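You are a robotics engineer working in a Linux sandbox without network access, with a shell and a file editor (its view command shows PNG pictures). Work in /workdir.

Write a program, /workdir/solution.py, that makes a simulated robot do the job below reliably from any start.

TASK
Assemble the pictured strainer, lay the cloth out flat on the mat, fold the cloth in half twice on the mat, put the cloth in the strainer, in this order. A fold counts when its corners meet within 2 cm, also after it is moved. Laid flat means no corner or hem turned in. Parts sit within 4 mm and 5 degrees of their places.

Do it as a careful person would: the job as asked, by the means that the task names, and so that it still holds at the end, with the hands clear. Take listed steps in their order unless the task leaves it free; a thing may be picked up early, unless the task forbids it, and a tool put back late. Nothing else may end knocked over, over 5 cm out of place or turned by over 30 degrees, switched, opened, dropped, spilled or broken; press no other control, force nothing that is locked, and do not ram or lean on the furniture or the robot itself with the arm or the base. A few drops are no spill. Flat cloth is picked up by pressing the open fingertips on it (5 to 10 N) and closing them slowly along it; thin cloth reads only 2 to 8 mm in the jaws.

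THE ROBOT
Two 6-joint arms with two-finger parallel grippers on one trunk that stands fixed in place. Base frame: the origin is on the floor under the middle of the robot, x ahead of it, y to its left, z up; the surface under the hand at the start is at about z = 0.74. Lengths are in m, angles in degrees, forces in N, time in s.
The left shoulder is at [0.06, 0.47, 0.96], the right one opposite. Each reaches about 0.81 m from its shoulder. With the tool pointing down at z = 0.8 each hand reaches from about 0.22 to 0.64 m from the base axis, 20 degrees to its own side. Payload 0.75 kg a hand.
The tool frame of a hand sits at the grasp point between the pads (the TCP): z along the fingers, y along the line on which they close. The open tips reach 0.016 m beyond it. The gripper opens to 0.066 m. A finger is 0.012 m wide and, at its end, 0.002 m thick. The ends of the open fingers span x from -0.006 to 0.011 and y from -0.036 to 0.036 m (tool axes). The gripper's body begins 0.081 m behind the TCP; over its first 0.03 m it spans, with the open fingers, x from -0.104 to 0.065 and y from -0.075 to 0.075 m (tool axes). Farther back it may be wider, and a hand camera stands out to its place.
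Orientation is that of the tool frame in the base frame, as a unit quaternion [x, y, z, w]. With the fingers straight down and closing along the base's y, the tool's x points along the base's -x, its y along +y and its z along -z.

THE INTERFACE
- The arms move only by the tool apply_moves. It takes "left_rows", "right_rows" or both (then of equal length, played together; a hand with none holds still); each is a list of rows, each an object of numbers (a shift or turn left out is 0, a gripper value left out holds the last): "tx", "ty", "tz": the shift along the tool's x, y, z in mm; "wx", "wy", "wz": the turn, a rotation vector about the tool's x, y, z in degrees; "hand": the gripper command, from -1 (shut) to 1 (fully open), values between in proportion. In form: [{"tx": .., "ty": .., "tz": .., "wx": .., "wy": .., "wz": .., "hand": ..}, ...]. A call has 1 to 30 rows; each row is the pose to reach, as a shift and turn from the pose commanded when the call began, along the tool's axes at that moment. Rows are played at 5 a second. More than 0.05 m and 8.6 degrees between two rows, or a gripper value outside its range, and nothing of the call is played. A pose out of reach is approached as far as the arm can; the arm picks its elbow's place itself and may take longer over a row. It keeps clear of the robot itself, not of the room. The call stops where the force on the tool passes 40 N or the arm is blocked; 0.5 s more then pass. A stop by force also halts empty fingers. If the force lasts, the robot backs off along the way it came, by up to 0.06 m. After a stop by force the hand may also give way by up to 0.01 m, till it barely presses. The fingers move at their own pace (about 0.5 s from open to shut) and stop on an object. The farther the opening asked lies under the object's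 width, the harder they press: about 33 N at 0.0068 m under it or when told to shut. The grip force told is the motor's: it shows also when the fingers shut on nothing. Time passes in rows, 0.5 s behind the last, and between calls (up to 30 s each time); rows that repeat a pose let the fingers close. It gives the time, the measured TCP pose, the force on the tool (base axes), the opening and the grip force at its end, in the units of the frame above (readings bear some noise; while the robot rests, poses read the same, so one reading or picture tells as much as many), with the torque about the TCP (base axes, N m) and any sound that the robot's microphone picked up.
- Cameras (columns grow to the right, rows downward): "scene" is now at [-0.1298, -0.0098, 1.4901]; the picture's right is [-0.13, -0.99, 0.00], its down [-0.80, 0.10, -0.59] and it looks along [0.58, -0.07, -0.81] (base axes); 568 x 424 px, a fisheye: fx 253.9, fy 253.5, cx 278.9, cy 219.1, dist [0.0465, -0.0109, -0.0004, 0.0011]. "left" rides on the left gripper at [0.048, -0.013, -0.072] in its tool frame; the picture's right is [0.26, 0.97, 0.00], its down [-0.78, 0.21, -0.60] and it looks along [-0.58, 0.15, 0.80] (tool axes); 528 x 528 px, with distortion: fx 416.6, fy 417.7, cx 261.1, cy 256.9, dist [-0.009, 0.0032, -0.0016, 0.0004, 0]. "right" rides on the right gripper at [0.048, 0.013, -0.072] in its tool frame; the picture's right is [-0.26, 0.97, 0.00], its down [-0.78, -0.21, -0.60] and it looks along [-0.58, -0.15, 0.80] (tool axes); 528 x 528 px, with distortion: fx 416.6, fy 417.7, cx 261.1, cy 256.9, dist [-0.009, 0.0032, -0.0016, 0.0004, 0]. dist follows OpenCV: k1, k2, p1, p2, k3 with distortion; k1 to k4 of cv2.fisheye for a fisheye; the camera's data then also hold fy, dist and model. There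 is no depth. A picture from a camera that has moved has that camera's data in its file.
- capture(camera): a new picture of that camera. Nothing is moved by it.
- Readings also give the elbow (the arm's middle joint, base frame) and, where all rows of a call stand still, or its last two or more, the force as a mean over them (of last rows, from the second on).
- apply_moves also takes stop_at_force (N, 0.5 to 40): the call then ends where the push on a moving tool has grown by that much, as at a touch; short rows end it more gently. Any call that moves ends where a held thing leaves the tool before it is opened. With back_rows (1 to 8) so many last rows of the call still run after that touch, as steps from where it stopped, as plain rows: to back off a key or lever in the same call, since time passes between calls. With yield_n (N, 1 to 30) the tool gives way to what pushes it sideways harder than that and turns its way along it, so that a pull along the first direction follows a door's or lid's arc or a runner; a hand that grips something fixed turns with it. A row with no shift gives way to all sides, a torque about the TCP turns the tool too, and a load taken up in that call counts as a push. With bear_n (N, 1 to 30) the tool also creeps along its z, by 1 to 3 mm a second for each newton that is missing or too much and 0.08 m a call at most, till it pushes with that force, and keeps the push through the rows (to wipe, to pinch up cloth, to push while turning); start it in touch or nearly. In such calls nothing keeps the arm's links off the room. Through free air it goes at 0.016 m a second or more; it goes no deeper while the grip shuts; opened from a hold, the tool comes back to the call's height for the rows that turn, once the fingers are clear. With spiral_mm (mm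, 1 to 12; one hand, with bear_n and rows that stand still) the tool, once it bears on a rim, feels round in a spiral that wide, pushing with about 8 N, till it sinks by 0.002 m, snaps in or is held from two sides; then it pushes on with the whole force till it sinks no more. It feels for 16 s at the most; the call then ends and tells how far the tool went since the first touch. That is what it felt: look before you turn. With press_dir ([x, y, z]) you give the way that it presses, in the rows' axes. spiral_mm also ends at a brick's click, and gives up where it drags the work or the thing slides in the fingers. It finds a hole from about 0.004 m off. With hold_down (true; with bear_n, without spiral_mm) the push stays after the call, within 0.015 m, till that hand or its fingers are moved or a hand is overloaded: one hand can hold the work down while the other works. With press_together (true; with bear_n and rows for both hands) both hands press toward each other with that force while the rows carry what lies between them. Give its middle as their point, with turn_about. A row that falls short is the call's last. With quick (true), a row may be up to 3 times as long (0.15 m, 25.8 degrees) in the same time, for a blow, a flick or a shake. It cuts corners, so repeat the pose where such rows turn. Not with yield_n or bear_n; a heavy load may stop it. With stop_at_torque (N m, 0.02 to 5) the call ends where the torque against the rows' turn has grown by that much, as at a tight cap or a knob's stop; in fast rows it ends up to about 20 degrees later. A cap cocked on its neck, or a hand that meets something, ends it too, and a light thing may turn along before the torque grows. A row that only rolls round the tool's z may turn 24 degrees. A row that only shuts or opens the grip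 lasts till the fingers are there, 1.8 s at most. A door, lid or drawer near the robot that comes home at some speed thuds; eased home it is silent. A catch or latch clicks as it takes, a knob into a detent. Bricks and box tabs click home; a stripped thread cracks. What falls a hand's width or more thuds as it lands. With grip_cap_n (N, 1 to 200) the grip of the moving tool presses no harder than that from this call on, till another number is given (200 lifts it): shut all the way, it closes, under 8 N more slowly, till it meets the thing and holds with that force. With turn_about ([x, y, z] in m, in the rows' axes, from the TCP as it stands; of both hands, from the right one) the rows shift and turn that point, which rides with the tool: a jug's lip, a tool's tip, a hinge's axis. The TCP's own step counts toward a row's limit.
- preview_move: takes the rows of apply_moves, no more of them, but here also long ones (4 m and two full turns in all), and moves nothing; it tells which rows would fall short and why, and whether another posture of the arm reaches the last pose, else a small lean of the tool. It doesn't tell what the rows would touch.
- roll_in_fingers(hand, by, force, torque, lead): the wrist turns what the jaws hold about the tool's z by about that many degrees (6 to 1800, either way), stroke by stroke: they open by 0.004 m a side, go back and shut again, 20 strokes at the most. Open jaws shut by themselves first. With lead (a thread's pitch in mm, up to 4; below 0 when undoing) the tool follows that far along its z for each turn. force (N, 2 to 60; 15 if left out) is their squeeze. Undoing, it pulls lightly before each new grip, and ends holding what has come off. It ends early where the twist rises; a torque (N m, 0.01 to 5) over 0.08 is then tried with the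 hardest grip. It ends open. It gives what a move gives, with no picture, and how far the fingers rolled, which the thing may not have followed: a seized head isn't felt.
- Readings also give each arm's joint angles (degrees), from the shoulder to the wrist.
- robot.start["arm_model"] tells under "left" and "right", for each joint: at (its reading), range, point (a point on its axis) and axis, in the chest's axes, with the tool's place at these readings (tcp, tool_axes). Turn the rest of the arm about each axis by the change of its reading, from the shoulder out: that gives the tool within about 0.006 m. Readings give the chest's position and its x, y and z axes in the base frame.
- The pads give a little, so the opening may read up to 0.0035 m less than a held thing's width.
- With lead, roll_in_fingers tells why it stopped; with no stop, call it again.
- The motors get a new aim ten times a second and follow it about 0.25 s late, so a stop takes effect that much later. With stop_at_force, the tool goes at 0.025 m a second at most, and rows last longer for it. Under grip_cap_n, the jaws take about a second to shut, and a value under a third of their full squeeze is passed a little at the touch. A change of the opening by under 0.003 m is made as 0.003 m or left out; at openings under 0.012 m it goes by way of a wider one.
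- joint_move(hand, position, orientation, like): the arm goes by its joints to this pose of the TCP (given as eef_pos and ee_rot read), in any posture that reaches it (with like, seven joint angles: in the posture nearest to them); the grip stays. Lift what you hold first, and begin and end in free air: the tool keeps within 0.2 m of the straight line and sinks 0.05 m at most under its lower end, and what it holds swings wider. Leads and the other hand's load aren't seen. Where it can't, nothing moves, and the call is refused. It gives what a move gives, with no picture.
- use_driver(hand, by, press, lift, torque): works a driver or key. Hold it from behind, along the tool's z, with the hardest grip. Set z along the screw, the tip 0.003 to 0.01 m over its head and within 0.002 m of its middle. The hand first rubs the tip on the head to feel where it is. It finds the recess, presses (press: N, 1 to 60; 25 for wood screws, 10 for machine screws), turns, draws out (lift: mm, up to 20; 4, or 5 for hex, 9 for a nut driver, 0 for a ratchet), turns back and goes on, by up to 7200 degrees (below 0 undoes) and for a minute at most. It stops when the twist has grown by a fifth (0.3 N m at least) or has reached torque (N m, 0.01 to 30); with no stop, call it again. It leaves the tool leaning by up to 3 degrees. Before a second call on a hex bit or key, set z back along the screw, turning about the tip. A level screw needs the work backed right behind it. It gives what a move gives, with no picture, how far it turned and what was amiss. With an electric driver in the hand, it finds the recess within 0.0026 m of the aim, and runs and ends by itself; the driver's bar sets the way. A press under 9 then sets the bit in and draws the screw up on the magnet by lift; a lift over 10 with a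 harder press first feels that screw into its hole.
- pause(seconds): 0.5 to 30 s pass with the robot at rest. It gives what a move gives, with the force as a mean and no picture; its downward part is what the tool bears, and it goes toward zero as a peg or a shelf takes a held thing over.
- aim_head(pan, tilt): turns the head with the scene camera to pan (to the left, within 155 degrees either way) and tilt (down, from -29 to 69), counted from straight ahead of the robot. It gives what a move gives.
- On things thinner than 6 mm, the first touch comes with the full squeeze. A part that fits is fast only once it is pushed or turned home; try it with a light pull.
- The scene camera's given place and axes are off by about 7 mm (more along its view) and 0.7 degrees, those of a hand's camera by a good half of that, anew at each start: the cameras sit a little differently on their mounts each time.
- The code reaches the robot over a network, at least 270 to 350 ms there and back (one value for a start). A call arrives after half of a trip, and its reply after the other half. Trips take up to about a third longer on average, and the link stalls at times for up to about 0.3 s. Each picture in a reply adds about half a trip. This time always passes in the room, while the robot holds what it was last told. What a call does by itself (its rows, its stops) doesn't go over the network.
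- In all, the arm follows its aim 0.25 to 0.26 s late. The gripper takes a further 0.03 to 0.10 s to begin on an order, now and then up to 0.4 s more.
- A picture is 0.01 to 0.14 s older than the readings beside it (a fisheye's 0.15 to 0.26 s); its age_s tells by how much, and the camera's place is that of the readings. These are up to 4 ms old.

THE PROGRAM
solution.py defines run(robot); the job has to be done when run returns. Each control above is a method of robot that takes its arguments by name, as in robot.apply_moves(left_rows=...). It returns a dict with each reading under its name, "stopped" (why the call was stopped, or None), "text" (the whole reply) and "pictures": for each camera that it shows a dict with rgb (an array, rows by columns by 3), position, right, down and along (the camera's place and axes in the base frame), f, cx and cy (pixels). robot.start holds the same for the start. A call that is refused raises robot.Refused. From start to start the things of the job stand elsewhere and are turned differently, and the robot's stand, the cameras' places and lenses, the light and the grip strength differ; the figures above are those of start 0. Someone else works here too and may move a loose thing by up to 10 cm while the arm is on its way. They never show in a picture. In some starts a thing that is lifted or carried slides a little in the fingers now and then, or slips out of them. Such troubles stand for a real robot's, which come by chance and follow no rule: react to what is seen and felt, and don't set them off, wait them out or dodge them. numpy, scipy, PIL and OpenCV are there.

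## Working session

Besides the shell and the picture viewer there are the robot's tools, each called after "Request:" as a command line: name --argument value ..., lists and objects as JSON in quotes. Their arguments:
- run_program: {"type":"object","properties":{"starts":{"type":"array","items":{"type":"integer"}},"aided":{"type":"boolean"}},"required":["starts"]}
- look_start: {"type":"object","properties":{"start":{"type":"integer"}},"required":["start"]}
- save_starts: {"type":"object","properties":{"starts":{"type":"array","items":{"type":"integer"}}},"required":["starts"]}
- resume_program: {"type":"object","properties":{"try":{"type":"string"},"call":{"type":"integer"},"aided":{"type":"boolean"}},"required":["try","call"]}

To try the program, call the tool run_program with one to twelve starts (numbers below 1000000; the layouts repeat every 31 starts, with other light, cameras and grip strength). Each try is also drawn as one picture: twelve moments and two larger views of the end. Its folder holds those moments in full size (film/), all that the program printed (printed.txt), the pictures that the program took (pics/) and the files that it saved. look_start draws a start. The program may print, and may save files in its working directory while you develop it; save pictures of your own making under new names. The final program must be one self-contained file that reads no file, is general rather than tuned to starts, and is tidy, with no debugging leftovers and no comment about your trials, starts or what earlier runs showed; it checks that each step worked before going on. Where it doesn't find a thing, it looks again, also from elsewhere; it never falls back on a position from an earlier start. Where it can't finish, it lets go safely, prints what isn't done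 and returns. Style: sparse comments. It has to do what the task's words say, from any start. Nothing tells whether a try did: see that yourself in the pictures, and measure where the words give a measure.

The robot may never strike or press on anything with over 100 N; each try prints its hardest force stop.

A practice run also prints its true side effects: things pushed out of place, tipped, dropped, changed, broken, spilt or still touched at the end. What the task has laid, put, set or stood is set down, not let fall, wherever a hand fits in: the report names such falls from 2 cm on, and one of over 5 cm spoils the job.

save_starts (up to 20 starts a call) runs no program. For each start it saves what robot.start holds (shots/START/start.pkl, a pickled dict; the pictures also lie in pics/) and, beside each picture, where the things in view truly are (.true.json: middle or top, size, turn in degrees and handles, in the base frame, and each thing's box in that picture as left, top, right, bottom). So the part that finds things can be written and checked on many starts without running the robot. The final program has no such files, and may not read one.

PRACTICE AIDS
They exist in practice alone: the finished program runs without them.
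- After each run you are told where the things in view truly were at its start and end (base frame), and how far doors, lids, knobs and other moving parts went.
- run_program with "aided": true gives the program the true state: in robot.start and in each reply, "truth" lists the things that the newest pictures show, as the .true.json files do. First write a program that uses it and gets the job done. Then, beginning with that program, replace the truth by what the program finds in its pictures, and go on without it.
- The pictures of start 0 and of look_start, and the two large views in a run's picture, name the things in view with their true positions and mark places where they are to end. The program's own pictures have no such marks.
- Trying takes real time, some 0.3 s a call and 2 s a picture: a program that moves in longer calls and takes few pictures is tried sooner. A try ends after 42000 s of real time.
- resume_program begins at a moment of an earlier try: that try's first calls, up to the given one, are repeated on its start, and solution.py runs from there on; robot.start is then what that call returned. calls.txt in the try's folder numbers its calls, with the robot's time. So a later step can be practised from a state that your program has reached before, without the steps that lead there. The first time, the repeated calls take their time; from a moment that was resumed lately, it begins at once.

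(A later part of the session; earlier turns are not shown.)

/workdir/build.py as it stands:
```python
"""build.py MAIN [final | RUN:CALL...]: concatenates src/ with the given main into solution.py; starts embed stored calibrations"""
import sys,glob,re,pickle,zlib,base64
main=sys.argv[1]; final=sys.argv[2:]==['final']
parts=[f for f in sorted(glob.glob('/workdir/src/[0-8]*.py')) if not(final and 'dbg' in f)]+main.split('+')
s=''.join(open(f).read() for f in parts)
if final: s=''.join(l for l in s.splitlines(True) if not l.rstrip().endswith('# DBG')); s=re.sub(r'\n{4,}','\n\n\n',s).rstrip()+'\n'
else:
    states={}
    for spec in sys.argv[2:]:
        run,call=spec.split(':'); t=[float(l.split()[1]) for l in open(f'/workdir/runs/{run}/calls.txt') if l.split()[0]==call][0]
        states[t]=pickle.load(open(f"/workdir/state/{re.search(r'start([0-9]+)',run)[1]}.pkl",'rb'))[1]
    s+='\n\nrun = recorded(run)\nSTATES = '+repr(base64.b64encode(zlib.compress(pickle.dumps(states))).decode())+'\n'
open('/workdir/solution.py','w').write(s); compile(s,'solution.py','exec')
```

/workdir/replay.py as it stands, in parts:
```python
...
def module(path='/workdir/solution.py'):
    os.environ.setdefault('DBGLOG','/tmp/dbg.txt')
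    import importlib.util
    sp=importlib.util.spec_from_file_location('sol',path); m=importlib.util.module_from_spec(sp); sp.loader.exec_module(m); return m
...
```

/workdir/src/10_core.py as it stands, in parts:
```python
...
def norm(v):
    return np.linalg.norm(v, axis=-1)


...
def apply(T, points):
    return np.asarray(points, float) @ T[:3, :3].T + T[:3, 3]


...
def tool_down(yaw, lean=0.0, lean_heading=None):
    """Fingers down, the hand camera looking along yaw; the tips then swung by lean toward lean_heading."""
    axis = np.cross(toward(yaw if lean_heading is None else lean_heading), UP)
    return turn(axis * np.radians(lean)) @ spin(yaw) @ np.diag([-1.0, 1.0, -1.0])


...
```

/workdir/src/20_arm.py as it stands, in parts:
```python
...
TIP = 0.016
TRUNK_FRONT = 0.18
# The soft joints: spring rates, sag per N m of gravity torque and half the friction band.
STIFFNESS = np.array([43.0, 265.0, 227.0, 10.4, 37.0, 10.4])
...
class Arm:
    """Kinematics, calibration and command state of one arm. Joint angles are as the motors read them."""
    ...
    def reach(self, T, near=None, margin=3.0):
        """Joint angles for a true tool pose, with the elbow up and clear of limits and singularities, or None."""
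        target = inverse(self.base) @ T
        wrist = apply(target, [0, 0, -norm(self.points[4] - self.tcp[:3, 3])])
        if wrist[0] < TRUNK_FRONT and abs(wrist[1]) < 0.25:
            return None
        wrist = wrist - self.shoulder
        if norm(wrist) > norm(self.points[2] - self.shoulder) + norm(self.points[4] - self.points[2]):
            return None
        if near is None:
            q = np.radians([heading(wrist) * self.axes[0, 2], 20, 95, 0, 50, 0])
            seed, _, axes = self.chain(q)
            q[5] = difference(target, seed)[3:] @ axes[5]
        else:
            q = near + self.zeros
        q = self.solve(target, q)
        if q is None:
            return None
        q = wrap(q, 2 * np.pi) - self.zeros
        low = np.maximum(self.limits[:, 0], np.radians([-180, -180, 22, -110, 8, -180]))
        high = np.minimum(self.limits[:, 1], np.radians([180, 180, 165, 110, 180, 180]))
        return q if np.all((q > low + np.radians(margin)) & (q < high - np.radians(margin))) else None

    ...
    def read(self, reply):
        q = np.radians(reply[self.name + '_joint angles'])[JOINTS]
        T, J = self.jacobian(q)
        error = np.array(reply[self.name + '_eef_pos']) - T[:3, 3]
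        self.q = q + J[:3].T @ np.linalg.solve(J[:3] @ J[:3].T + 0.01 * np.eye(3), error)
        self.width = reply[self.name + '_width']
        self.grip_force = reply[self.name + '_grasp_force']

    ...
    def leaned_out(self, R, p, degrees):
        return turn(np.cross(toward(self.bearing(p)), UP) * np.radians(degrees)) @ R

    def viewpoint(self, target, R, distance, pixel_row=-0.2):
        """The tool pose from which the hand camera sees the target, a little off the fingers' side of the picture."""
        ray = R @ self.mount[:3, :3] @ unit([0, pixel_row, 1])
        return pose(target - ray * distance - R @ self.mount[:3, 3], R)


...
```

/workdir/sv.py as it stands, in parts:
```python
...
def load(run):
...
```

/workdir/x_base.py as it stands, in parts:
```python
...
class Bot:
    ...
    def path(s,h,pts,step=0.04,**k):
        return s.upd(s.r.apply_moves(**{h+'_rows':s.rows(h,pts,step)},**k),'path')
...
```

```bash
cd /workdir && cat src/75_steps.py && cat exp/e4.py exp/e2.py
```

```text
# ---------------------------------------------------------------- spreading, folding and stowing the cloth

VARIANT = dict(hem=10, hem_release=0, one=0, one_release=0, two=6, two_release=0, stow=0)  # DBG
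RELEASES = [dict(opening=0.06, still=True), dict(opening=0.024, sweep=0.035), dict(opening=0.05, sweep=0.012, lift=0.01), dict(opening=0.02, sweep=0.03, lift=0.005)]  # DBG


# How far along and inward the cloth is held (mm), the closing's angle from inward, opening, slide and scoop.
STYLES = [(20, 20, 45, 22, 11, 0), (20, 20, 45, 22, 11, 3), (18, 18, 45, 30, 15, 4), (12, 25, 0, 22, 11, 2), (25, 12, 90, 22, 11, 2), (14, 14, 45, 24, 12, 4),
          (20, 20, 45, 36, 18, 6), (24, 24, 45, 44, 22, 5), (16, 16, 45, 30, 15, 9), (22, 22, 45, 26, 13, 3), (11, 26, 0, 22, 11, 0), (11, 34, 0, 30, 15, 0)]


def corner_pinch(corner, along, inward, style, deeper=0):
    """A pinch at a corner whose edges run along and inward, and how far along and inward it then holds the cloth."""
    inset, depth, angle, opening, slide, scoop = STYLES[style]
    depth += deeper
    closing = heading(inward * np.cos(np.radians(angle)) + along * np.sin(np.radians(angle)))
    return Pinch(corner + (along * inset + inward * depth) / 1000, closing, opening / 1000, slide / 1000, scoop, 45), inset / 1000, depth / 1000


def landing(end, way, length, drag):
    """A way for the fingertips that lays hanging cloth down so that it trails behind them."""
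    s = np.linspace(0, 1, 8)[:, None]
    return list(end - way * (length + drag) * (1 - s) + UP * length * (1 - 0.25 * s - 0.75 * s ** 2.5))


def part(routes, first, end=None):
    return {arm: route[first:end] for arm, route in routes.items()}


class Laundry(Handling):
    def __init__(self, rig, mat, sieve):
        super().__init__(rig, mat, sieve)
        # The flat cloth's place: on the mat, and as far as it allows in both arms' reach.
        self.place = self.middle + [-0.028, np.clip(-0.4 * self.middle[1], -0.032, 0.01), 0]

    def easy_turn(self, arm, point):
        """The turn about the vertical after which the wrist is in the middle of its range at point."""
        here = tips(arm.tool(arm.goal))
        yaw = heading(-upright(arm.tool(arm.goal))[1][:, 0])
        return arm.bearing(point) - arm.bearing(here) - wrap(yaw - arm.bearing(here))

    def let_go(self, way, style):
        options = dict(RELEASES[style])
        self.release(way * (not options.pop('still', False)), **options)

    # ------------------------------------------------------------ spreading

    def hang_by_corner(self, sight, skip):
        """Lift the cloth by a corner and draw it down leftward over the mat, so that the opposite corner trails."""
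        rig = self.rig
        corners = sight.corners[skip:] + sight.corners[:skip]
        for arm, corner in itertools.product(rig.arms, corners):
            pinches = {arm: Pinch(corner.place + corner.inward * 0.015, heading(corner.inward) + 90, 0.042, slack=45)}
            cost, poses = self.choose(pinches)
            if cost < 8:
                break
        else:
            raise Failed('no corner of the cloth is in reach')
        dbg('CORNER', arm.name, corner.place, corner.doubt, 'off', dbg_off(self, corner.place), cost)  # DBG
        if not self.pinch(pinches, poses):
            return False
        start, p = np.array([0.42, min(self.middle[1], self.middle[1] / 2 + 0.005), 1.13]), self.held_at()[arm]
        if arm is rig.right:
            start, end = start - [0.06, 0.08, 0.04], at([0.34, 0.13], MAT_TOP + 0.02)
        else:
            end = at(start + [0, 0.36, 0], MAT_TOP + 0.02)
        inward = unit(at(start - p, 0))
        rising = [p + inward * 0.03 + UP * 0.11, at(p + inward * 0.11, 1.09), start]
        if not self.carry({arm: rising}, {arm: np.array([0, 0.6, 1]) * self.easy_turn(arm, start)}):
            return False
        rig.rest(1)
        return self.carry({arm: [start + [0, 0.02, -0.04], end]}, step=0.02) and arm is rig.left

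    def open_out(self):
        """The right hand takes the hem near the trailing corner. Stretched and laid down, the cloth shows a whole hem."""
        rig, held = self.rig, self.held_at()[self.rig.left]
        sight = self.look(held - [0, 0.29, 0], 0.15)
        dbg_cloth('kite', self)  # DBG
        if not sight.found:
            return False
        tip = int(np.argmax(norm(sight.outline[:, :2] - held[:2])))
        walks = [sight.walk(tip, way * np.arange(160)) for way in (1, -1)]
        spot = min((walk[np.argmax(norm(walk - walk[0]) > 0.075)] for walk in walks), key=lambda p: p[0])
        inward = sight.inward(spot, 0.02)
        pinches = {rig.right: Pinch(spot + inward * 0.011, heading(inward), 0.032, slack=30)}
        poses = self.choose(pinches)[1]
        dbg('tip', sight.outline[tip], 'off', dbg_off(self, sight.outline[tip]), norm(sight.outline[tip] - held), 'spot', spot)  # DBG
        if not poses or not self.pinch(pinches, poses):
            return False
        points = self.held_at()
        width, y = norm(points[rig.left] - points[rig.right]), self.middle[1] + 0.055

        def line(x, z, width):
            return {arm: np.array([x, y + arm.side * width / 2, z]) for arm in rig.arms}

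        stages = [{arm: at(p - [0, arm.side * 0.02, 0], 0.83) for arm, p in points.items()}, line(0.35, 0.99, width - 0.04)]
        if not self.carry({arm: [stage[arm] for stage in stages] for arm in rig.arms}):
            return False
        if not self.carry({arm: [p] for arm, p in line(0.35, 0.99, width + 0.05).items()}, step=0.008):
            return False
        taut = tips(rig.left.tool())[1] - tips(rig.right.tool())[1]
        dbg('stretched', width, taut, dbg_widths(self))  # DBG
        stages = [line(0.33, 0.96, taut - 0.008), line(0.53, MAT_TOP + 0.014, taut - 0.008)]
        if not self.carry({arm: [stage[arm] for stage in stages] for arm in rig.arms}, step=0.02):
            return False
        self.release()
        return True

    def hem_job(self, sight, a, b):
        """Pinches at the corners a (left hand) and b, and the way from there to hanging over the mat's far side."""
        rig, along = self.rig, unit(b.place - a.place)
        inward = np.cross(UP, along)
        inward *= np.sign(inward @ (sight.points.mean(0) - a.place))
        pinches = {}
        for arm, corner in zip(rig.arms, (a, b)):
            pinch, inset, depth = corner_pinch(corner.place, along * arm.side, inward, VARIANT['hem'])
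            pinches[arm] = pinch
        width = min(max(norm(b.place - a.place), 0.262), 0.272) - 2 * inset + 0.003
        middle, swing = (a.place + b.place) / 2 + inward * depth, wrap(-90 - heading(along))
        end = self.place + [depth - SIDE / 2, 0, 0.008]
        path = landing(end, toward(180), SIDE - depth, 0.015)
        lifts = [middle + inward * 0.01 + UP * 0.04, at(middle + inward * 0.04, 0.87), at(middle * 0.6 + path[0] * 0.4, 0.96),
                 at(middle * 0.3 + path[0] * 0.7, 1.02), path[0] + UP * 0.025]
        shares = [0, 0, 0.4, 0.8, 1] + [1] * len(path)
        widths = width - np.array([0.006, 0.02, 0.02, 0.01, 0] + [0] * len(path))
        routes = {arm: [p - spin(swing * s) @ along * arm.side * w / 2 for p, s, w in zip(lifts + path, shares, widths)] for arm in rig.arms}
        turns = dict.fromkeys(rig.arms, swing * np.array(shares))
        cost, poses = self.choose(pinches, routes, turns)
        return cost + abs(swing) / 60 + 2 * ((spin(swing) @ inward)[0] < 0), pinches, poses, routes, turns

    def lay_by_hem(self, sight, hems):
        """Lift the cloth by two neighbouring corners and lay it on the mat toward the robot."""
        best = np.inf,
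        for doubt, a, b in hems:
            for pair in ((a, b), (b, a)):
                if doubt < best[0] and pair[0].place[1] > pair[1].place[1] - 0.08:
                    job = self.hem_job(sight, *pair)
                    dbg('hem', doubt, job[0], [dbg_off(self, c.place) for c in pair], [c.place[:2] for c in pair])  # DBG
                    best = min(best, (doubt + job[0] / 2,) + job[1:], key=lambda b: b[0])
        if best[0] == np.inf:
            raise Failed('no hem of the cloth is in reach')
        _, pinches, poses, routes, turns = best
        if not (self.pinch(pinches, poses) and self.carry(part(routes, 0, 1)) and self.carry(part(routes, 1, 5), part(turns, 1, 5))):
            return False
        self.rig.rest(0.8)
        if not self.carry(part(routes, 5), step=0.018):
            return False
        dbg_cloth('laid', self)  # DBG
        self.let_go(toward(180), VARIANT['hem_release'])
        return True

    def lies_flat(self, sight):
        if sight.area < 0.93:
            return False
        corners, sides, stray = sight.rectangle()
        dbg('flat?', sight.area, mm(sides[:3]), mm(sides[3:]), stray, [dbg_off(self, p) for p in corners], corners.mean(0) - self.place, heading(corners[3] + corners[2] - corners[0] - corners[1]))  # DBG
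        return (sides.min() > 0.256 and stray < 0.012 and norm((corners.mean(0) - self.place)[:2]) < 0.03
                and abs(heading(corners[3] + corners[2] - corners[0] - corners[1])) < 8)

    def spread(self, sight=None):
        """Lay the cloth flat on the mat; returns the sight of it."""
        hem_tries = misses = 0
        for _ in range(14):
            sight = sight or self.find()
            DBG['pairs'] = None; dbg_cloth('STATE', self)  # DBG
            if self.lies_flat(sight):
                return sight
            hems = [hem for hem in sight.hems() if hem[0] < 13]
            by_hem = hems and sight.area > 0.42 and hem_tries < (3 if sight.area > 0.7 else 2)
            try:
                if by_hem:
                    hem_tries += 1
                    done = self.lay_by_hem(sight, hems[:3])
                else:
                    hem_tries = 0
                    done = self.hang_by_corner(sight, misses % 3) and self.open_out()
                    misses = 0 if done else misses + 1
            except Failed as trouble:
                dbg('TROUBLE', trouble)  # DBG
                hem_tries, done = 3 if by_hem else 0, False
            dbg('STEP', 'hem' if by_hem else 'corner', done, dbg_widths(self))  # DBG
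            if self.holding:
                self.put_down()
            sight = self.find(self.place + [0, 0.03 * (not by_hem), 0] if done else sight.middle)
        raise Failed('the cloth could not be laid flat')

    # ------------------------------------------------------------ folding

    def fold_job(self, pinches, ends):
        """The cost, poses and routes for making the pinches and carrying them over to the ends in a low arch."""
        angles = np.radians(np.arange(20, 181, 20))[:, None]
        routes = {}
        for arm, pinch in pinches.items():
            start = at(pinch.spot, MAT_TOP)
            routes[arm] = list(start + (ends[arm] - start) * (1 - np.cos(angles)) / 2 + UP * 0.07 * np.sin(angles))
        return self.choose(pinches, routes) + (pinches, routes)

    def fold(self, job, way, release):
        cost, poses, pinches, routes = job
        ends = {arm: route[-1] for arm, route in (routes or {}).items()}  # DBG
        dbg('fold plan', cost)  # DBG
        if not poses:
            raise Failed('the hands do not reach across the cloth')
        if not self.pinch(pinches, poses) or not self.carry(part(routes, 0, 1), step=0.015):
            dbg('FOLD MISSED', dbg_widths(self))  # DBG
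            return False
        dbg_cloth('lifted', self, DBG['pairs']); dbg(dbg_widths(self))  # DBG
        if not self.carry(part(routes, 1), step=0.02, lean=np.cross(-way, UP) * 35 * (release == 3)):
            dbg('FOLD LOST', dbg_widths(self))  # DBG
            return False
        self.rig.settle(self.holding, 0.002, 2, 2)
        dbg_cloth('carried', self, DBG['pairs']); dbg(dbg_widths(self), [(mm(tips(arm.tool()) - ends[arm]), int(norm(upright(arm.tool())[0]))) for arm in ends]); [self.rig.look(arm) for arm in ends]  # DBG
        self.let_go(way, release)
        return True

    def fold_once(self, sight):
        """The far corners onto the near ones."""
        near_left, near_right, far_right, far_left = sight.rectangle()[0]
        way, pinches, ends = unit(near_left + near_right - far_left - far_right), {}, {}
        DBG['pairs'] = [(dbg_ids(self, a)[0], dbg_ids(self, b)[0]) for a, b in ((far_left, near_left), (far_right, near_right))]  # DBG
        spare = max(0, norm(near_left - near_right) - norm(far_left - far_right) - 0.002) / 2
        for arm, far, near in zip(self.rig.arms, (far_left, far_right), (near_left, near_right)):
            for deeper in range(0, 31, 6):
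                pinches[arm], inset, depth = corner_pinch(far, unit(far_right - far_left) * arm.side, unit(near - far), VARIANT['one'], deeper)
                if any(self.grips(arm, pinches[arm], flip) for flip in (90, -90)):
                    break
            dbg('deeper', deeper)  # DBG
            ends[arm] = at(near + unit(near_right - near_left) * arm.side * (inset + spare) - way * depth, MAT_TOP + 0.008)
        return self.fold(self.fold_job(pinches, ends), way, VARIANT['one_release'])

    def fold_again(self, sight):
        """The left end onto the right one: the right hand takes the two corners, the left hand the end of the fold."""
        rig = self.rig
        near_left, near_right, far_right, far_left = sight.quad()
        way, across = unit(near_right + far_right - near_left - far_left), unit(far_left + far_right - near_left - near_right)
        DBG['pairs'] = [(a, b) for a in dbg_ids(self, near_left, 2) for b in dbg_ids(self, near_right, 2)]  # DBG
        for deeper in range(0, 31, 6):
            corners, inset, depth = corner_pinch(near_left, across, way, VARIANT['two'], deeper)
            if any(self.grips(rig.right, corners, flip) for flip in (90, -90)):
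                break
        dbg('deeper', deeper)  # DBG
        crease = Pinch(far_left + way * 0.018 - across * 0.02, heading(way - across), 0.03, 0.015, 3, 45)
        ends = {rig.right: at(near_right + across * inset - way * depth, MAT_TOP + 0.012),
                rig.left: at(far_right - way * 0.018 - across * 0.02, MAT_TOP + 0.016)}
        return self.fold(self.fold_job({rig.right: corners, rig.left: crease}, ends), way, VARIANT['two_release'])

    # ------------------------------------------------------------ stowing

    def stow(self, sight):
        """Take the four corners together and lay the folded cloth into the sieve."""
        arm, quad = self.rig.right, sight.quad()
        diagonal = unit(quad[3] - quad[1])
        depth, opening = [(0.018, 0.056), (0.025, 0.066)][VARIANT['stow']]
        pinches = {arm: Pinch(quad[1] + diagonal * depth, heading(diagonal) + 90, opening)}
        mesh, length = self.sieve[:3, 3] + UP * MESH_HEIGHT, norm(quad[3] - quad[1]) - depth
        start = pinches[arm].spot
        path = landing(mesh - diagonal * (length - depth) / 2 + UP * 0.012, -diagonal, length, -0.02)
        route = [start + diagonal * 0.01 + UP * 0.035, start + diagonal * 0.06 + UP * 0.13, at(start + diagonal * 0.1, 1.02), at(path[0], 1.02)]
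        self.rig.park(self.rig.left)
        cost, poses = self.choose(pinches, {arm: route + path})
        dbg('stow plan', cost)  # DBG
        if not poses:
            raise Failed('the folded cloth is out of reach')
        if not self.pinch(pinches, poses):
            return False
        dbg_cloth('stack pinched', self, []); self.rig.look(arm)  # DBG
        if not self.carry({arm: route[:3]}, step=0.02):
            return False
        dbg_cloth('stack lifted', self, []); dbg(dbg_widths(self)); self.rig.look()  # DBG
        if not self.carry({arm: route[3:]}, step=0.02):
            return False
        self.rig.rest(1)
        if not self.carry({arm: path}, step=0.016):
            return False
        dbg_cloth('stack laid', self, [])  # DBG
        self.release(opening=0.04)
        return True


def cloth_trials(robot, rig, mat, sieve, s, plan='1 12 12 12s', limit=1900):
    work = Laundry(rig, mat, sieve)
    sight = None

    def attempt(step):
        try:
            done = step(sight)
        except Failed as e:
            dbg('TROUBLE', e); done = False
        if work.holding:
            work.put_down()
        return done

    for t, steps in enumerate(plan.split()):
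        k = s * 4 + t
        VARIANT.update(hem=(10, 11, 1)[k % 3], hem_release=(k // 3) % 3, one=(k + k // 6) % 6, one_release=(k + k // 4) % 4,
                       two=6 + (k + k // 4) % 4, two_release=(k + k // 16) % 4, stow=s % 2)
        dbg('VARIANT', s, t, VARIANT)
        for _ in range(3):
            if DBG['t'] > limit:
                return
            sight = work.spread(sight)
            dbg_cloth('FLAT', work)
            done = attempt(work.fold_once)
            sight = work.find(work.place - [0.06 * done, 0, 0], 0.17 if done else 0.19)
            if done:
                break
            VARIANT['one'] = (VARIANT['one'] + 1) % 6; dbg('VARIANT', s, t, VARIANT)
        q, sides, stray = sight.rectangle()
        dbg_cloth('FOLD1', work, DBG['pairs']); dbg('strip', sight.area, np.round(sides * 1000), stray)
        if '2' in steps and sight.area < 0.6:
            done = attempt(work.fold_again)
            sight = work.find(work.place - [0.06, 0.06 * done, 0], 0.14 if done else 0.19)
            q, sides, stray = sight.rectangle()
            dbg_cloth('FOLD2', work, DBG['pairs']); dbg('square', done, sight.area, np.round(sides * 1000), stray)
            if ('s' in steps or DBG['t'] > limit - 150) and sight.area < 0.36:
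                done = attempt(work.stow)
                sight = work.look(sieve[:3, 3], 0.13)
                dbg_cloth('STOWED', work, []); dbg(done, sight.area)
                break
    rig.park()


def run(robot):
    rig = Rig(robot)
    mat = calibrate(rig)
    note('cal', mat=mat, cams={a.name: (a.balance, a.fingers) for a in rig.arms} | {'scene': (rig.scene_balance, None)}, true_mat=np.array(truth('mat')[0]['top']))
    try:
        sieve = assemble(rig, mat)
        note('state', sieve=sieve, mat=mat, scene=(rig.scene_error, rig.scene_balance), arms={a.name: dict(a.__dict__) for a in rig.arms})
        cloth_trials(robot, rig, mat, sieve, which(robot))
    except Exception as e:
        dbg('FAILED', e, traceback.format_exc()); print('FAILED', e)


def run(robot):
    rig = Rig(robot)
    mat = calibrate(rig)
    try:
        assemble(rig, mat)
    except Failed as e:
        dbg('FAILED', e, traceback.format_exc()); print('FAILED', e)
    rig.look()
```

```bash
cd /workdir && cat an9.py; cat > /tmp/k1.py <<'EOF'
import sys,pickle,numpy as np
sys.path.insert(0,'/workdir')
import replay
m=replay.module()
start=pickle.load(open('/workdir/shots/0/start.pkl','rb'))
arm=m.Arm('left',start)
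for TF in (0.18,-1):
  m.TRUNK_FRONT=TF
  for my in (-0.05,0,0.05,0.1,0.15):
    for x in (-0.075,0,0.075):
      target=np.array([0.398+x,my-0.325,0.804])
      out=[]
      for yaw in (-62,-92):
        for extra in (0, 4, 8, 12, 16, 20, 24, 28, 32, 36, 40, 45, 50, -8, -16, -24):
            R = arm.leaned_out(m.tool_down(yaw, 15), target, extra)
            T = arm.viewpoint(target, R, 0.37 + 0.002 * max(extra, 0), 0)
            if T[2, 3] > 0.87 and arm.reach(T, margin=4) is not None:
                w=m.apply(T,[0,0,-m.norm(arm.points[4]-arm.tcp[:3,3])])
                out.append((yaw,extra,np.round(w,2).tolist())); break
        else: out.append((yaw,None))
      print(TF,my,x,out)
EOF
python3 /tmp/k1.py; python3 an9.py 1 | tail -30
```

```text
import pickle,glob,sys,re,numpy as np
from scipy.spatial.transform import Rotation as Ro
for r in sorted(glob.glob('runs/*/log.pkl')):
    if r.split('/')[1][:3] < sys.argv[1]: continue
    start,calls,notes=pickle.load(open(r,'rb'))
    for i,(n,k,rep) in enumerate(calls):
        if isinstance(rep,str): print(r,i+1,'REFUSED',rep[:150]); continue
        for l in rep['text'].split('\n'):
            if 'reach' in l or 'short' in l:
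                a=l.split()[0]
                if a in('left','right'):
                    R=Ro.from_quat(rep[a+'_ee_rot']).as_matrix()
                    print(r.split('/')[1],i+1,[ (x,len(k[x])) for x in k if 'rows' in x],l[:200],rep[a+'_eef_pos'],np.round(R[:,2],2),np.round(R[:,0],2))
                else: print(r,i+1,l[:200])
0.18 -0.05 -0.075 [(-62, None), (-92, 8, [0.27, -0.04, 1.14])]
0.18 -0.05 0 [(-62, 12, [0.19, -0.08, 1.12]), (-92, 12, [0.33, -0.02, 1.12])]
0.18 -0.05 0.075 [(-62, 16, [0.25, -0.05, 1.1]), (-92, 16, [0.39, 0.01, 1.1])]
0.18 0 -0.075 [(-62, None), (-92, 4, [0.28, -0.02, 1.16])]
0.18 0 0 [(-62, 8, [0.21, -0.05, 1.14]), (-92, 8, [0.34, 0.0, 1.14])]
0.18 0 0.075 [(-62, 8, [0.28, -0.05, 1.14]), (-92, 12, [0.4, 0.03, 1.12])]
0.18 0.05 -0.075 [(-62, None), (-92, 0, [0.29, -0.0, 1.17])]
0.18 0.05 0 [(-62, 0, [0.23, -0.06, 1.17]), (-92, 4, [0.35, 0.02, 1.16])]
0.18 0.05 0.075 [(-62, 4, [0.29, -0.03, 1.16]), (-92, 8, [0.41, 0.05, 1.14])]
0.18 0.1 -0.075 [(-62, None), (-92, 0, [0.29, 0.05, 1.17])]
0.18 0.1 0 [(-62, 0, [0.23, -0.01, 1.17]), (-92, 0, [0.36, 0.05, 1.17])]
0.18 0.1 0.075 [(-62, 0, [0.31, -0.01, 1.17]), (-92, 4, [0.42, 0.07, 1.16])]
0.18 0.15 -0.075 [(-62, None), (-92, 0, [0.29, 0.1, 1.17])]
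0.18 0.15 0 [(-62, 0, [0.23, 0.04, 1.17]), (-92, 0, [0.36, 0.1, 1.17])]
0.18 0.15 0.075 [(-62, 0, [0.31, 0.04, 1.17]), (-92, 0, [0.44, 0.1, 1.17])]
-1 -0.05 -0.075 [(-62, 12, [0.12, -0.07, 1.12]), (-92, 8, [0.27, -0.04, 1.14])]
-1 -0.05 0 [(-62, 12, [0.19, -0.08, 1.12]), (-92, 12, [0.33, -0.02, 1.12])]
-1 -0.05 0.075 [(-62, 16, [0.25, -0.05, 1.1]), (-92, 16, [0.39, 0.01, 1.1])]
-1 0 -0.075 [(-62, 4, [0.15, -0.08, 1.16]), (-92, 4, [0.28, -0.02, 1.16])]
-1 0 0 [(-62, 8, [0.21, -0.05, 1.14]), (-92, 8, [0.34, 0.0, 1.14])]
-1 0 0.075 [(-62, 8, [0.28, -0.05, 1.14]), (-92, 12, [0.4, 0.03, 1.12])]
-1 0.05 -0.075 [(-62, 0, [0.16, -0.06, 1.17]), (-92, 0, [0.29, -0.0, 1.17])]
-1 0.05 0 [(-62, 0, [0.23, -0.06, 1.17]), (-92, 4, [0.35, 0.02, 1.16])]
-1 0.05 0.075 [(-62, 4, [0.29, -0.03, 1.16]), (-92, 8, [0.41, 0.05, 1.14])]
-1 0.1 -0.075 [(-62, 0, [0.16, -0.01, 1.17]), (-92, 0, [0.29, 0.05, 1.17])]
-1 0.1 0 [(-62, 0, [0.23, -0.01, 1.17]), (-92, 0, [0.36, 0.05, 1.17])]
-1 0.1 0.075 [(-62, 0, [0.31, -0.01, 1.17]), (-92, 4, [0.42, 0.07, 1.16])]
-1 0.15 -0.075 [(-62, 0, [0.16, 0.04, 1.17]), (-92, 0, [0.29, 0.1, 1.17])]
-1 0.15 0 [(-62, 0, [0.23, 0.04, 1.17]), (-92, 0, [0.36, 0.1, 1.17])]
-1 0.15 0.075 [(-62, 0, [0.31, 0.04, 1.17]), (-92, 0, [0.44, 0.1, 1.17])]
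```

```bash
cd /workdir && python3 an9.py 000 | cut -c1-420 | tail -30
```

```text
Traceback (most recent call last):
  File "/workdir/an9.py", line 5, in <module>
    start,calls,notes=pickle.load(open(r,'rb'))
    ^^^^^^^^^^^^^^^^^
ValueError: not enough values to unpack (expected 3, got 2)
```

```bash
cd /workdir && python3 an9.py 004 | cut -c1-420 | tail -30; ls runs | tr '\n' ' '
```

```text
002_start0 003_start0 004_start1 004_start2 004_start3 004_start5 005_start0 005_start1 005_start4 006_start0 006_start4 007_start0 007_start1 007_start4 007_start9 008_start0 008_start1 008_start10 008_start11 008_start2 008_start3 008_start4 008_start5 008_start6 008_start7 008_start8 008_start9 009_start0 009_start1 009_start10 009_start11 009_start2 009_start3 009_start4 009_start5 009_start6 009_start7 009_start8 009_start9 010_start6 011_start4 012_start6 013_start6 014_start4 015_start6 016_start4 017_start0 017_start1 017_start10 017_start11 017_start2 017_start3 017_start4 017_start5 017_start6 017_start7 017_start8 017_start9 Traceback (most recent call last):
  File "/workdir/an9.py", line 5, in <module>
    start,calls,notes=pickle.load(open(r,'rb'))
    ^^^^^^^^^^^^^^^^^
ValueError: not enough values to unpack (expected 3, got 2)
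```

```bash
cd /workdir && python3 an9.py 006 | cut -c1-420 | tail -30; grep -h -o "out of reach[^\"]\{0,200\}" runs/*/calls.txt | sort | uniq -c | head
```

```text
009_start7 289 [('left_rows', 1), ('right_rows', 1)] left hand out of reach, approached as far as the arm can: row 1 (row 1: the arm would meet the other arm; short by 0.017 m and 1.0 degrees) [0.5149, 0.0094, 0.819] [ 0.14 -0.56 -0.82] [-0.12  0.81 -0.57]
009_start7 289 [('left_rows', 1), ('right_rows', 1)] right hand out of reach, approached as far as the arm can: row 1 (row 1: the arm would meet the other arm; short by 0.01 m and 1.0 degrees) [0.5023, -0.0535, 0.8058] [ 0.1   0.1  -0.99] [-0.98 -0.14 -0.11]
009_start7 290 [('left_rows', 1), ('right_rows', 1)] left hand out of reach, approached as far as the arm can: row 1 (row 1: the arm would meet the other arm; short by 0.017 m and 1.0 degrees) [0.5171, 0.012, 0.817] [ 0.15 -0.56 -0.82] [-0.12  0.81 -0.57]
009_start7 293 [('left_rows', 5), ('right_rows', 5)] right hand out of reach, approached as far as the arm can: row 1 (row 1: the arm would meet the other arm; short by 0.022 m and 1.0 degrees) [0.5054, -0.0584, 0.7752] [ 0.09  0.09 -0.99] [-0.99 -0.13 -0.1 ]
009_start8 311 [('left_rows', 1), ('right_rows', 1)] left hand out of reach, approached as far as the arm can: row 1 (row 1: the arm would meet the other arm; short by 0.009 m and 1.0 degrees) [0.4185, 0.2081, 0.7667] [-0.04 -0.   -1.  ] [-0.  1. -0.]
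009_start8 312 [('left_rows', 1), ('right_rows', 1)] left hand out of reach, approached as far as the arm can: row 1 (row 1: the arm would meet the other arm; short by 0.008 m and 1.0 degrees) [0.4184, 0.2074, 0.7665] [-0.04 -0.01 -1.  ] [-0.01  1.   -0.01]
009_start8 312 [('left_rows', 1), ('right_rows', 1)] right hand out of reach, approached as far as the arm can: row 1 (row 1: the arm would meet the other arm; short by 0.007 m and 1.0 degrees) [0.4151, 0.0482, 0.7865] [ 0.09  0.18 -0.98] [-0.07 -0.98 -0.18]
009_start8 343 [('left_rows', 6), ('right_rows', 6)] right hand out of reach, approached as far as the arm can: row 3 (row 3: the arm would meet the other arm; short by 0.022 m and 5.0 degrees) [0.395, 0.0952, 0.7874] [-0.07  0.48 -0.87] [ 0.32 -0.82 -0.47]
009_start8 353 [('left_rows', 21), ('right_rows', 21)] right hand out of reach, approached as far as the arm can: row 1 (row 1: joint 2 at its end (1 is at the shoulder); short by 0.011 m and 0.0 degrees) [0.5813, -0.161, 0.8609] [-0.1   0.27 -0.96] [ 0.02 -0.96 -0.27]
009_start8 357 [('left_rows', 6)] left hand out of reach, approached as far as the arm can: row 2 (row 2: the arm is stretched; short by 0.017 m and 2.0 degrees) [0.4933, 0.1405, 1.1135] [ 0.17 -0.18 -0.97] [-0.13  0.97 -0.2 ]
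009_start8 359 [('right_rows', 6)] right hand out of reach, approached as far as the arm can: row 1 (row 1: the arm is stretched; short by 0.035 m and 7.0 degrees) [0.5789, -0.2204, 0.9633] [-0.09  0.26 -0.96] [-0.02 -0.97 -0.26]
009_start8 361 [('left_rows', 15), ('right_rows', 15)] left hand out of reach, approached as far as the arm can: row 1 (row 1: the arm is stretched; short by 0.044 m and 4.0 degrees) [0.4956, 0.1382, 1.1035] [ 0.16 -0.17 -0.97] [-0.13  0.97 -0.19]
009_start8 361 [('left_rows', 15), ('right_rows', 15)] right hand out of reach, approached as far as the arm can: row 1 (row 1: the arm is stretched; short by 0.039 m and 3.0 degrees) [0.5791, -0.2204, 0.9638] [-0.09  0.26 -0.96] [-0.02 -0.97 -0.26]
009_start8 363 [('left_rows', 18), ('right_rows', 18)] left hand out of reach, approached as far as the arm can: row 1 (row 1: the arm is stretched; short by 0.03 m and 3.0 degrees) [0.4937, 0.1379, 1.1107] [ 0.17 -0.18 -0.97] [-0.13  0.97 -0.2 ]
009_start8 363 [('left_rows', 18), ('right_rows', 18)] right hand out of reach, approached as far as the arm can: row 1 (row 1: the arm is stretched; short by 0.011 m and 1.0 degrees) [0.573, -0.2016, 0.9634] [-0.09  0.25 -0.96] [-0.05 -0.97 -0.25]
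009_start8 369 [('left_rows', 5), ('right_rows', 5)] right hand out of reach, approached as far as the arm can: row 2 (row 2: the arm is stretched; short by 0.008 m and 1.0 degrees) [0.5681, -0.1947, 0.9185] [-0.13  0.17 -0.98] [-0.04 -0.99 -0.16]
009_start8 370 [('left_rows', 10), ('right_rows', 10)] left hand out of reach, approached as far as the arm can: row 1 (row 1: the arm is stretched; short by 0.02 m and 2.0 degrees) [0.4918, 0.1183, 1.1002] [ 0.18 -0.19 -0.96] [-0.1   0.97 -0.21]
009_start8 370 [('left_rows', 10), ('right_rows', 10)] right hand out of reach, approached as far as the arm can: row 1 (row 1: the arm is stretched; short by 0.031 m and 3.0 degrees) [0.5678, -0.1956, 0.9213] [-0.13  0.16 -0.98] [-0.05 -0.99 -0.16]
009_start8 371 [('left_rows', 3), ('right_rows', 3)] right hand out of reach, approached as far as the arm can: row 1 (row 1: the arm is stretched; short by 0.02 m and 4.0 degrees) [0.5649, -0.1978, 0.9213] [-0.13  0.16 -0.98] [-0.06 -0.99 -0.15]
009_start8 372 [('left_rows', 1), ('right_rows', 1)] right hand out of reach, approached as far as the arm can: row 1 (row 1: the arm is stretched; short by 0.004 m and 0.0 degrees) [0.5662, -0.1974, 0.9328] [-0.12  0.16 -0.98] [-0.05 -0.99 -0.16]
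009_start8 375 [('left_rows', 1), ('right_rows', 1)] right hand out of reach, approached as far as the arm can: row 1 (row 1: the arm is stretched; short by 0.005 m and 0.0 degrees) [0.5708, -0.1901, 0.9348] [-0.08  0.17 -0.98] [-0.05 -0.98 -0.17]
009_start8 379 [('left_rows', 22), ('right_rows', 22)] right hand out of reach, approached as far as the arm can: row 8 (row 8: joint 2 at its end (1 is at the shoulder); short by 0.019 m and 0.0 degrees) [0.6029, -0.147, 0.8654] [ 0.08  0.21 -0.97] [-0.04 -0.98 -0.21]
009_start8 382 [('left_rows', 7), ('right_rows', 7)] right hand out of reach, approached as far as the arm can: row 1 (row 1: the arm is stretched; short by 0.007 m and 0.0 degrees) [0.6027, -0.1478, 0.8692] [ 0.08  0.21 -0.97] [-0.03 -0.98 -0.21]
010_start6 5 [('left_rows', 16), ('right_rows', 16)] left hand out of reach, approached as far as the arm can: row 16 (row 16: the arm would meet the other arm; short by 0.004 m and 0.0 degrees) [0.3576, 0.0666, 1.0576] [-0.09  0.02 -1.  ] [-0.65  0.75  0.07]
010_start6 24 [('left_rows', 15), ('right_rows', 15)] left hand out of reach, approached as far as the arm can: row 15 (row 15: the arm would meet the other arm; short by 0.006 m and 1.0 degrees) [0.343, 0.0908, 1.068] [-0.12  0.08 -0.99] [-0.66  0.74  0.14]
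011_start4 24 [('left_rows', 16), ('right_rows', 16)] left hand out of reach, approached as far as the arm can: row 16 (row 16: the arm would meet the other arm; short by 0.005 m and 0.0 degrees) [0.3439, 0.1243, 1.063] [-0.08  0.14 -0.99] [-0.69  0.7   0.16]
013_start6 21 [('left_rows', 13), ('right_rows', 13)] left hand out of reach, approached as far as the arm can: row 1 (row 1: the arm would meet the robot's body; short by 0.005 m and 0.0 degrees) [0.3013, 0.1244, 0.7631] [ 0.63 -0.11 -0.77] [ 0.05  0.99 -0.1 ]
014_start4 22 [('left_rows', 13), ('right_rows', 13)] left hand out of reach, approached as far as the arm can: row 1 (row 1: the arm would meet the robot's body; short by 0.005 m and 0.0 degrees) [0.3018, 0.1429, 0.7679] [ 0.7   0.07 -0.71] [-0.07  1.    0.02]
runs/015_start6/log.pkl 28 every row is in reach
runs/015_start6/log.pkl 29 every row is in reachTraceback (most recent call last):
  File "/workdir/an9.py", line 12, in <module>
    R=Ro.from_quat(rep[a+'_ee_rot']).as_matrix()
                   ~~~^^^^^^^^^^^^^
KeyError: 'left_ee_rot'
```

```bash
cd /workdir && python3 - <<'EOF'
import re
p='src/20_arm.py'; s=open(p).read()
s=s.replace("if wrist[0] < TRUNK_FRONT and abs(wrist[1]) < 0.25:","if wrist[0] < TRUNK_FRONT and abs(wrist[1]) < 0.25 and wrist[2] < TRUNK_TOP:")
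s=s.replace("TRUNK_FRONT = 0.18\n","TRUNK_FRONT, TRUNK_TOP = 0.18, 1.09\n")
open(p,'w').write(s)
EOF
python3 build.py exp/e4.py && python3 /tmp/k1.py | head -15 && for r in 6 4 1; do rm -f /tmp/dbg.txt; timeout 170 python3 replay.py runs/009_start$r | tail -1; grep -c "side dish 2" /tmp/dbg.txt; grep -c "side dish 1" /tmp/dbg.txt; done
```

```text
0.18 -0.05 -0.075 [(-62, 12, [0.12, -0.07, 1.12]), (-92, 8, [0.27, -0.04, 1.14])]
0.18 -0.05 0 [(-62, 12, [0.19, -0.08, 1.12]), (-92, 12, [0.33, -0.02, 1.12])]
0.18 -0.05 0.075 [(-62, 16, [0.25, -0.05, 1.1]), (-92, 16, [0.39, 0.01, 1.1])]
0.18 0 -0.075 [(-62, 4, [0.15, -0.08, 1.16]), (-92, 4, [0.28, -0.02, 1.16])]
0.18 0 0 [(-62, 8, [0.21, -0.05, 1.14]), (-92, 8, [0.34, 0.0, 1.14])]
0.18 0 0.075 [(-62, 8, [0.28, -0.05, 1.14]), (-92, 12, [0.4, 0.03, 1.12])]
0.18 0.05 -0.075 [(-62, 0, [0.16, -0.06, 1.17]), (-92, 0, [0.29, -0.0, 1.17])]
0.18 0.05 0 [(-62, 0, [0.23, -0.06, 1.17]), (-92, 4, [0.35, 0.02, 1.16])]
0.18 0.05 0.075 [(-62, 4, [0.29, -0.03, 1.16]), (-92, 8, [0.41, 0.05, 1.14])]
0.18 0.1 -0.075 [(-62, 0, [0.16, -0.01, 1.17]), (-92, 0, [0.29, 0.05, 1.17])]
0.18 0.1 0 [(-62, 0, [0.23, -0.01, 1.17]), (-92, 0, [0.36, 0.05, 1.17])]
0.18 0.1 0.075 [(-62, 0, [0.31, -0.01, 1.17]), (-92, 4, [0.42, 0.07, 1.16])]
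0.18 0.15 -0.075 [(-62, 0, [0.16, 0.04, 1.17]), (-92, 0, [0.29, 0.1, 1.17])]
0.18 0.15 0 [(-62, 0, [0.23, 0.04, 1.17]), (-92, 0, [0.36, 0.1, 1.17])]
0.18 0.15 0.075 [(-62, 0, [0.31, 0.04, 1.17]), (-92, 0, [0.44, 0.1, 1.17])]
replay ends at call 109
3
0
replay ends at call 208
8
0
replay ends at call 238
8
0
```

```bash
cd /workdir && sed -i 's/limit=1900/limit=1500/' exp/e4.py && python3 build.py exp/e4.py && timeout 500 python3 dry3.py 2>&1 | tail -5; cat src/85_dbg.py | sed -n 1,179p
```

```text
0.1 two6 True rows 70 cpu 7.5 {'jump': 0.223, 'gap': 0.008}
0.1 two7 True rows 73 cpu 7.3 {'jump': 0.341, 'gap': 0.012}
0.1 two8 True rows 68 cpu 7.9 {'jump': 0.23, 'gap': 0.012}
0.1 stow0 True rows 118 cpu 1.2 {'jump': 0.191, 'gap': 0.008}
0.1 stow1 True rows 123 cpu 1.2 {'jump': 0.178, 'gap': 0.046}

# ---- debugging (development builds only)
import pickle, time, os, traceback
DBG = dict(calls=[], notes=[], t=0.0, truth={}, n=0, pics=0, file=None, draw=os.environ.get('DRAW'))
np.set_printoptions(suppress=True, precision=4, linewidth=200)


def dbg(*a):
    if DBG['file'] is None:
        DBG['file'] = open(os.environ.get('DBGLOG', 'dbg.txt'), 'w')
    print(f"[{DBG['n']} {DBG['t']:.0f}s p{DBG['pics']}]", *[np.round(x, 4) if isinstance(x, (float, np.ndarray)) else x for x in a], file=DBG['file'], flush=True)


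def note(tag, **k):
    DBG['notes'].append((tag, DBG['n'], k))


def dbg_view(view):
    view.index = DBG['pics']
    note('view', index=view.index, T=view.T, arm=view.arm.name if view.arm else None, cloth=DBG['truth'].get('cloth'))


def dbg_play(rig, paths, forces, last):
    if rig.stopped:
        dbg('STOPPED', rig.stopped)
    for arm in paths:
        if last:
            note('play', arm=arm.name, goal=arm.goal, q=arm.q, aim=arm.aim, way=arm.way, bias=arm.bias, n=len(paths[arm]), force=(forces or {}).get(arm), T=arm.tool(), G=arm.tool(arm.goal), width=arm.width)


def dbg_fit(pairs, T, seen, agree):
    if DBG['draw']:
        ims = {}
        for (shape, view), e in zip(pairs, seen):
            k = 3 if view.fisheye else 1.5
            if view not in ims:
                ims[view] = cv2.resize(np.ascontiguousarray(view.raw[..., ::-1]), None, fx=k, fy=k, interpolation=cv2.INTER_CUBIC)
            for pts, col in ((shape.outline(view, T)[1], (255, 0, 0)), (e[1], (0, 0, 255))):
                for u in pts:
                    cv2.circle(ims[view], tuple(int(x) for x in np.clip(((u + .5) * k - .5) * 8, -9999, 99999)), 9, col, -1, cv2.LINE_AA, 3)
        DBG['fits'] = DBG.get('fits', 0) + 1
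        for view, im in ims.items():
            cv2.putText(im, f'{agree:.2f}', (5, 40), 0, 0.8, (0, 255, 255), 2)
            cv2.imwrite(f"{DBG['draw']}/fit_{DBG['fits']:03d}_{view.index:03d}.png", im)


def mm(d):
    return np.round(np.asarray(d) * ([1000] * 3 + [57.3] * 3)[:np.shape(d)[-1]], 1)


def dbg_image(name, im):
    if DBG['draw']:
        cv2.imwrite(f"{DBG['draw']}/{name}_{DBG['pics']:03d}.png", im)


def truth(name):
    return DBG['truth'].get(name)


class Recorder:
    def __init__(s, robot):
        s.robot, s.start, s.Refused = robot, robot.start, robot.Refused
        s.keep(robot.start)

    def keep(s, r):
        DBG['t'] = r.get('time_s', DBG['t'])
        names = {t['name'] for t in r.get('truth') or []}
        for n in names:
            DBG['truth'][n] = [t for t in r['truth'] if t['name'] == n]

    def __getattr__(s, name):
        def call(**k):
            try:
                r = getattr(s.robot, name)(**k)
            except s.Refused as e:
                DBG['calls'].append((name, k, str(e))); dbg('REFUSED', name, e)
                raise
            DBG['n'] += 1; DBG["pics"] += len(r.get("pictures", {})); s.keep(r)
            DBG['calls'].append((name, k, {a: (b if a != 'pictures' else {c: {x: y for x, y in p.items() if x != 'rgb'} for c, p in b.items()}) for a, b in r.items()}))
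            if 'sound' in r['text'] or 'heard' in r['text']:
                dbg('SOUND', [l for l in r['text'].split('\n') if 'sound' in l or 'heard' in l])
            return r
        return call


def recorded(fn):
    def run(robot):
        t0 = time.process_time()
        try:
            fn(Recorder(robot))
        except BaseException:
            dbg(traceback.format_exc())
            raise
        finally:
            dbg('cpu', time.process_time() - t0)
            if not os.environ.get('DBGLOG'):
                pickle.dump((robot.start, DBG['calls'], DBG['notes']), open('log.pkl', 'wb'))
    return run



def last_force(arm):
    return [c for c in DBG['calls'] if not isinstance(c[2], str)][-1][2].get(arm.name + '_ft_force')


def dbg_sight(s):
    note('sight', views=[v.index for v in s.views], centre=s.plan.points[s.plan.shape[0] // 2, s.plan.shape[1] // 2], cloth=DBG['truth'].get('cloth'))
    if DBG['draw']:
        ims = []
        for v in s.views:
            rgb, seen = s.plan.map(v, v.rgb)
            im = np.ascontiguousarray(np.uint8(np.clip(rgb * seen[..., None], 0, 255))[..., ::-1])
            c = np.round(s.plan.cell(s.outline)).astype(int)
            im[c[:, 0], c[:, 1]] = (255, 0, 0)
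            ims.append(im[::-1, ::-1])
        cv2.imwrite(f"{DBG['draw']}/sight_{DBG['pics']:03d}.png", np.hstack(ims))


SIGS = {0: (.275, .09, 1.066), 1: (.363, .208, 1.044), 2: (.418, .251, .985), 3: (.281, .069, 1.068), 4: (.328, .13, .984), 5: (.343, .087, 1.006), 6: (.333, .12, 1.039), 7: (.328, .132, 1.026), 8: (.275, .091, 1.062), 9: (.324, .144, 1.061), 10: (.336, .111, 1.033), 11: (.355, .221, 1.027), 12: (.374, .239, .985), 13: (.322, .146, 1.0), 14: (.321, .15, 1.04), 15: (.261, .126, 1.073)}


def which(robot):
    return min(SIGS, key=lambda s: norm(np.array(SIGS[s]) - robot.start['left_eef_pos']))


def true_corners(mat):
    c = np.array(truth('cloth')[0]['own_corners'])
    return apply(mat, c - truth('mat')[0]['top'])


def show(tag, mat):
    c = true_corners(mat)
    dbg(tag, 'open', truth('cloth')[0]['lies_open'], 'top', truth('cloth')[0]['top_z'], np.round((c - [0, mat[1, 3], MAT_TOP]) * 1000).astype(int).tolist(),
        'sides', np.round(norm(c - np.roll(c, -1, 0)) * 1000).astype(int))
    return c


def restore(robot):
    import zlib, base64
    states = pickle.loads(zlib.decompress(base64.b64decode(STATES)))
    st = states[min(states, key=lambda k: abs(k - robot.start['time_s']))]
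    rig = Rig.__new__(Rig)
    rig.robot, rig.stopped = robot, None
    rig.left, rig.right = rig.arms = Arm.__new__(Arm), Arm.__new__(Arm)
    rig.scene_error, rig.scene_balance = st['scene']
    for arm, name in zip(rig.arms, ('left', 'right')):
        arm.lens = (np.array([417., 417.]), np.array([261., 257.]))
        arm.__dict__.update(st['arms'][name])
    rig.rest(0.5)
    for arm in rig.arms:
        arm.goal, arm.lost = arm.q, True
    DBG['truth'] = {**st['truth'], **DBG['truth']}
    dbg('restored', st['start'])
    note('cal', mat=st['mat'], cams={a.name: (a.balance, a.fingers) for a in rig.arms} | {'scene': (rig.scene_balance, None)}, true_mat=np.array(truth('mat')[0]['top']))
    return rig, st['mat'], st['sieve']



def dbg_cloth(tag, work, pairs=None):
    if not truth('cloth'):
        return
    c = true_corners(work.mat)
    DBG['corners'] = c
    if pairs is None:
        return show(tag, work.mat)
    dbg(tag, 'open', truth('cloth')[0]['lies_open'], 'gaps', [(mm(c[a] - c[b]).round().astype(int).tolist(), int(round((c[a, 2] - MAT_TOP) * 1000))) for a, b in pairs],
        'most', int(1000 * norm(c[:, None] - c[None]).max()), mm(c - [0, work.mat[1, 3], MAT_TOP]).round().astype(int).tolist())


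def dbg_ids(work, p, count=1):
    return np.argsort(norm(true_corners(work.mat)[:, :2] - p[:2]))[:count].tolist() if truth('cloth') else [0] * count


def dbg_off(work, p):
    return int(1000 * norm(true_corners(work.mat)[:, :2] - p[:2]).min()) if truth('cloth') else -1


def dbg_widths(work):
    return [round(arm.width * 1000, 1) for arm in work.rig.arms]
```

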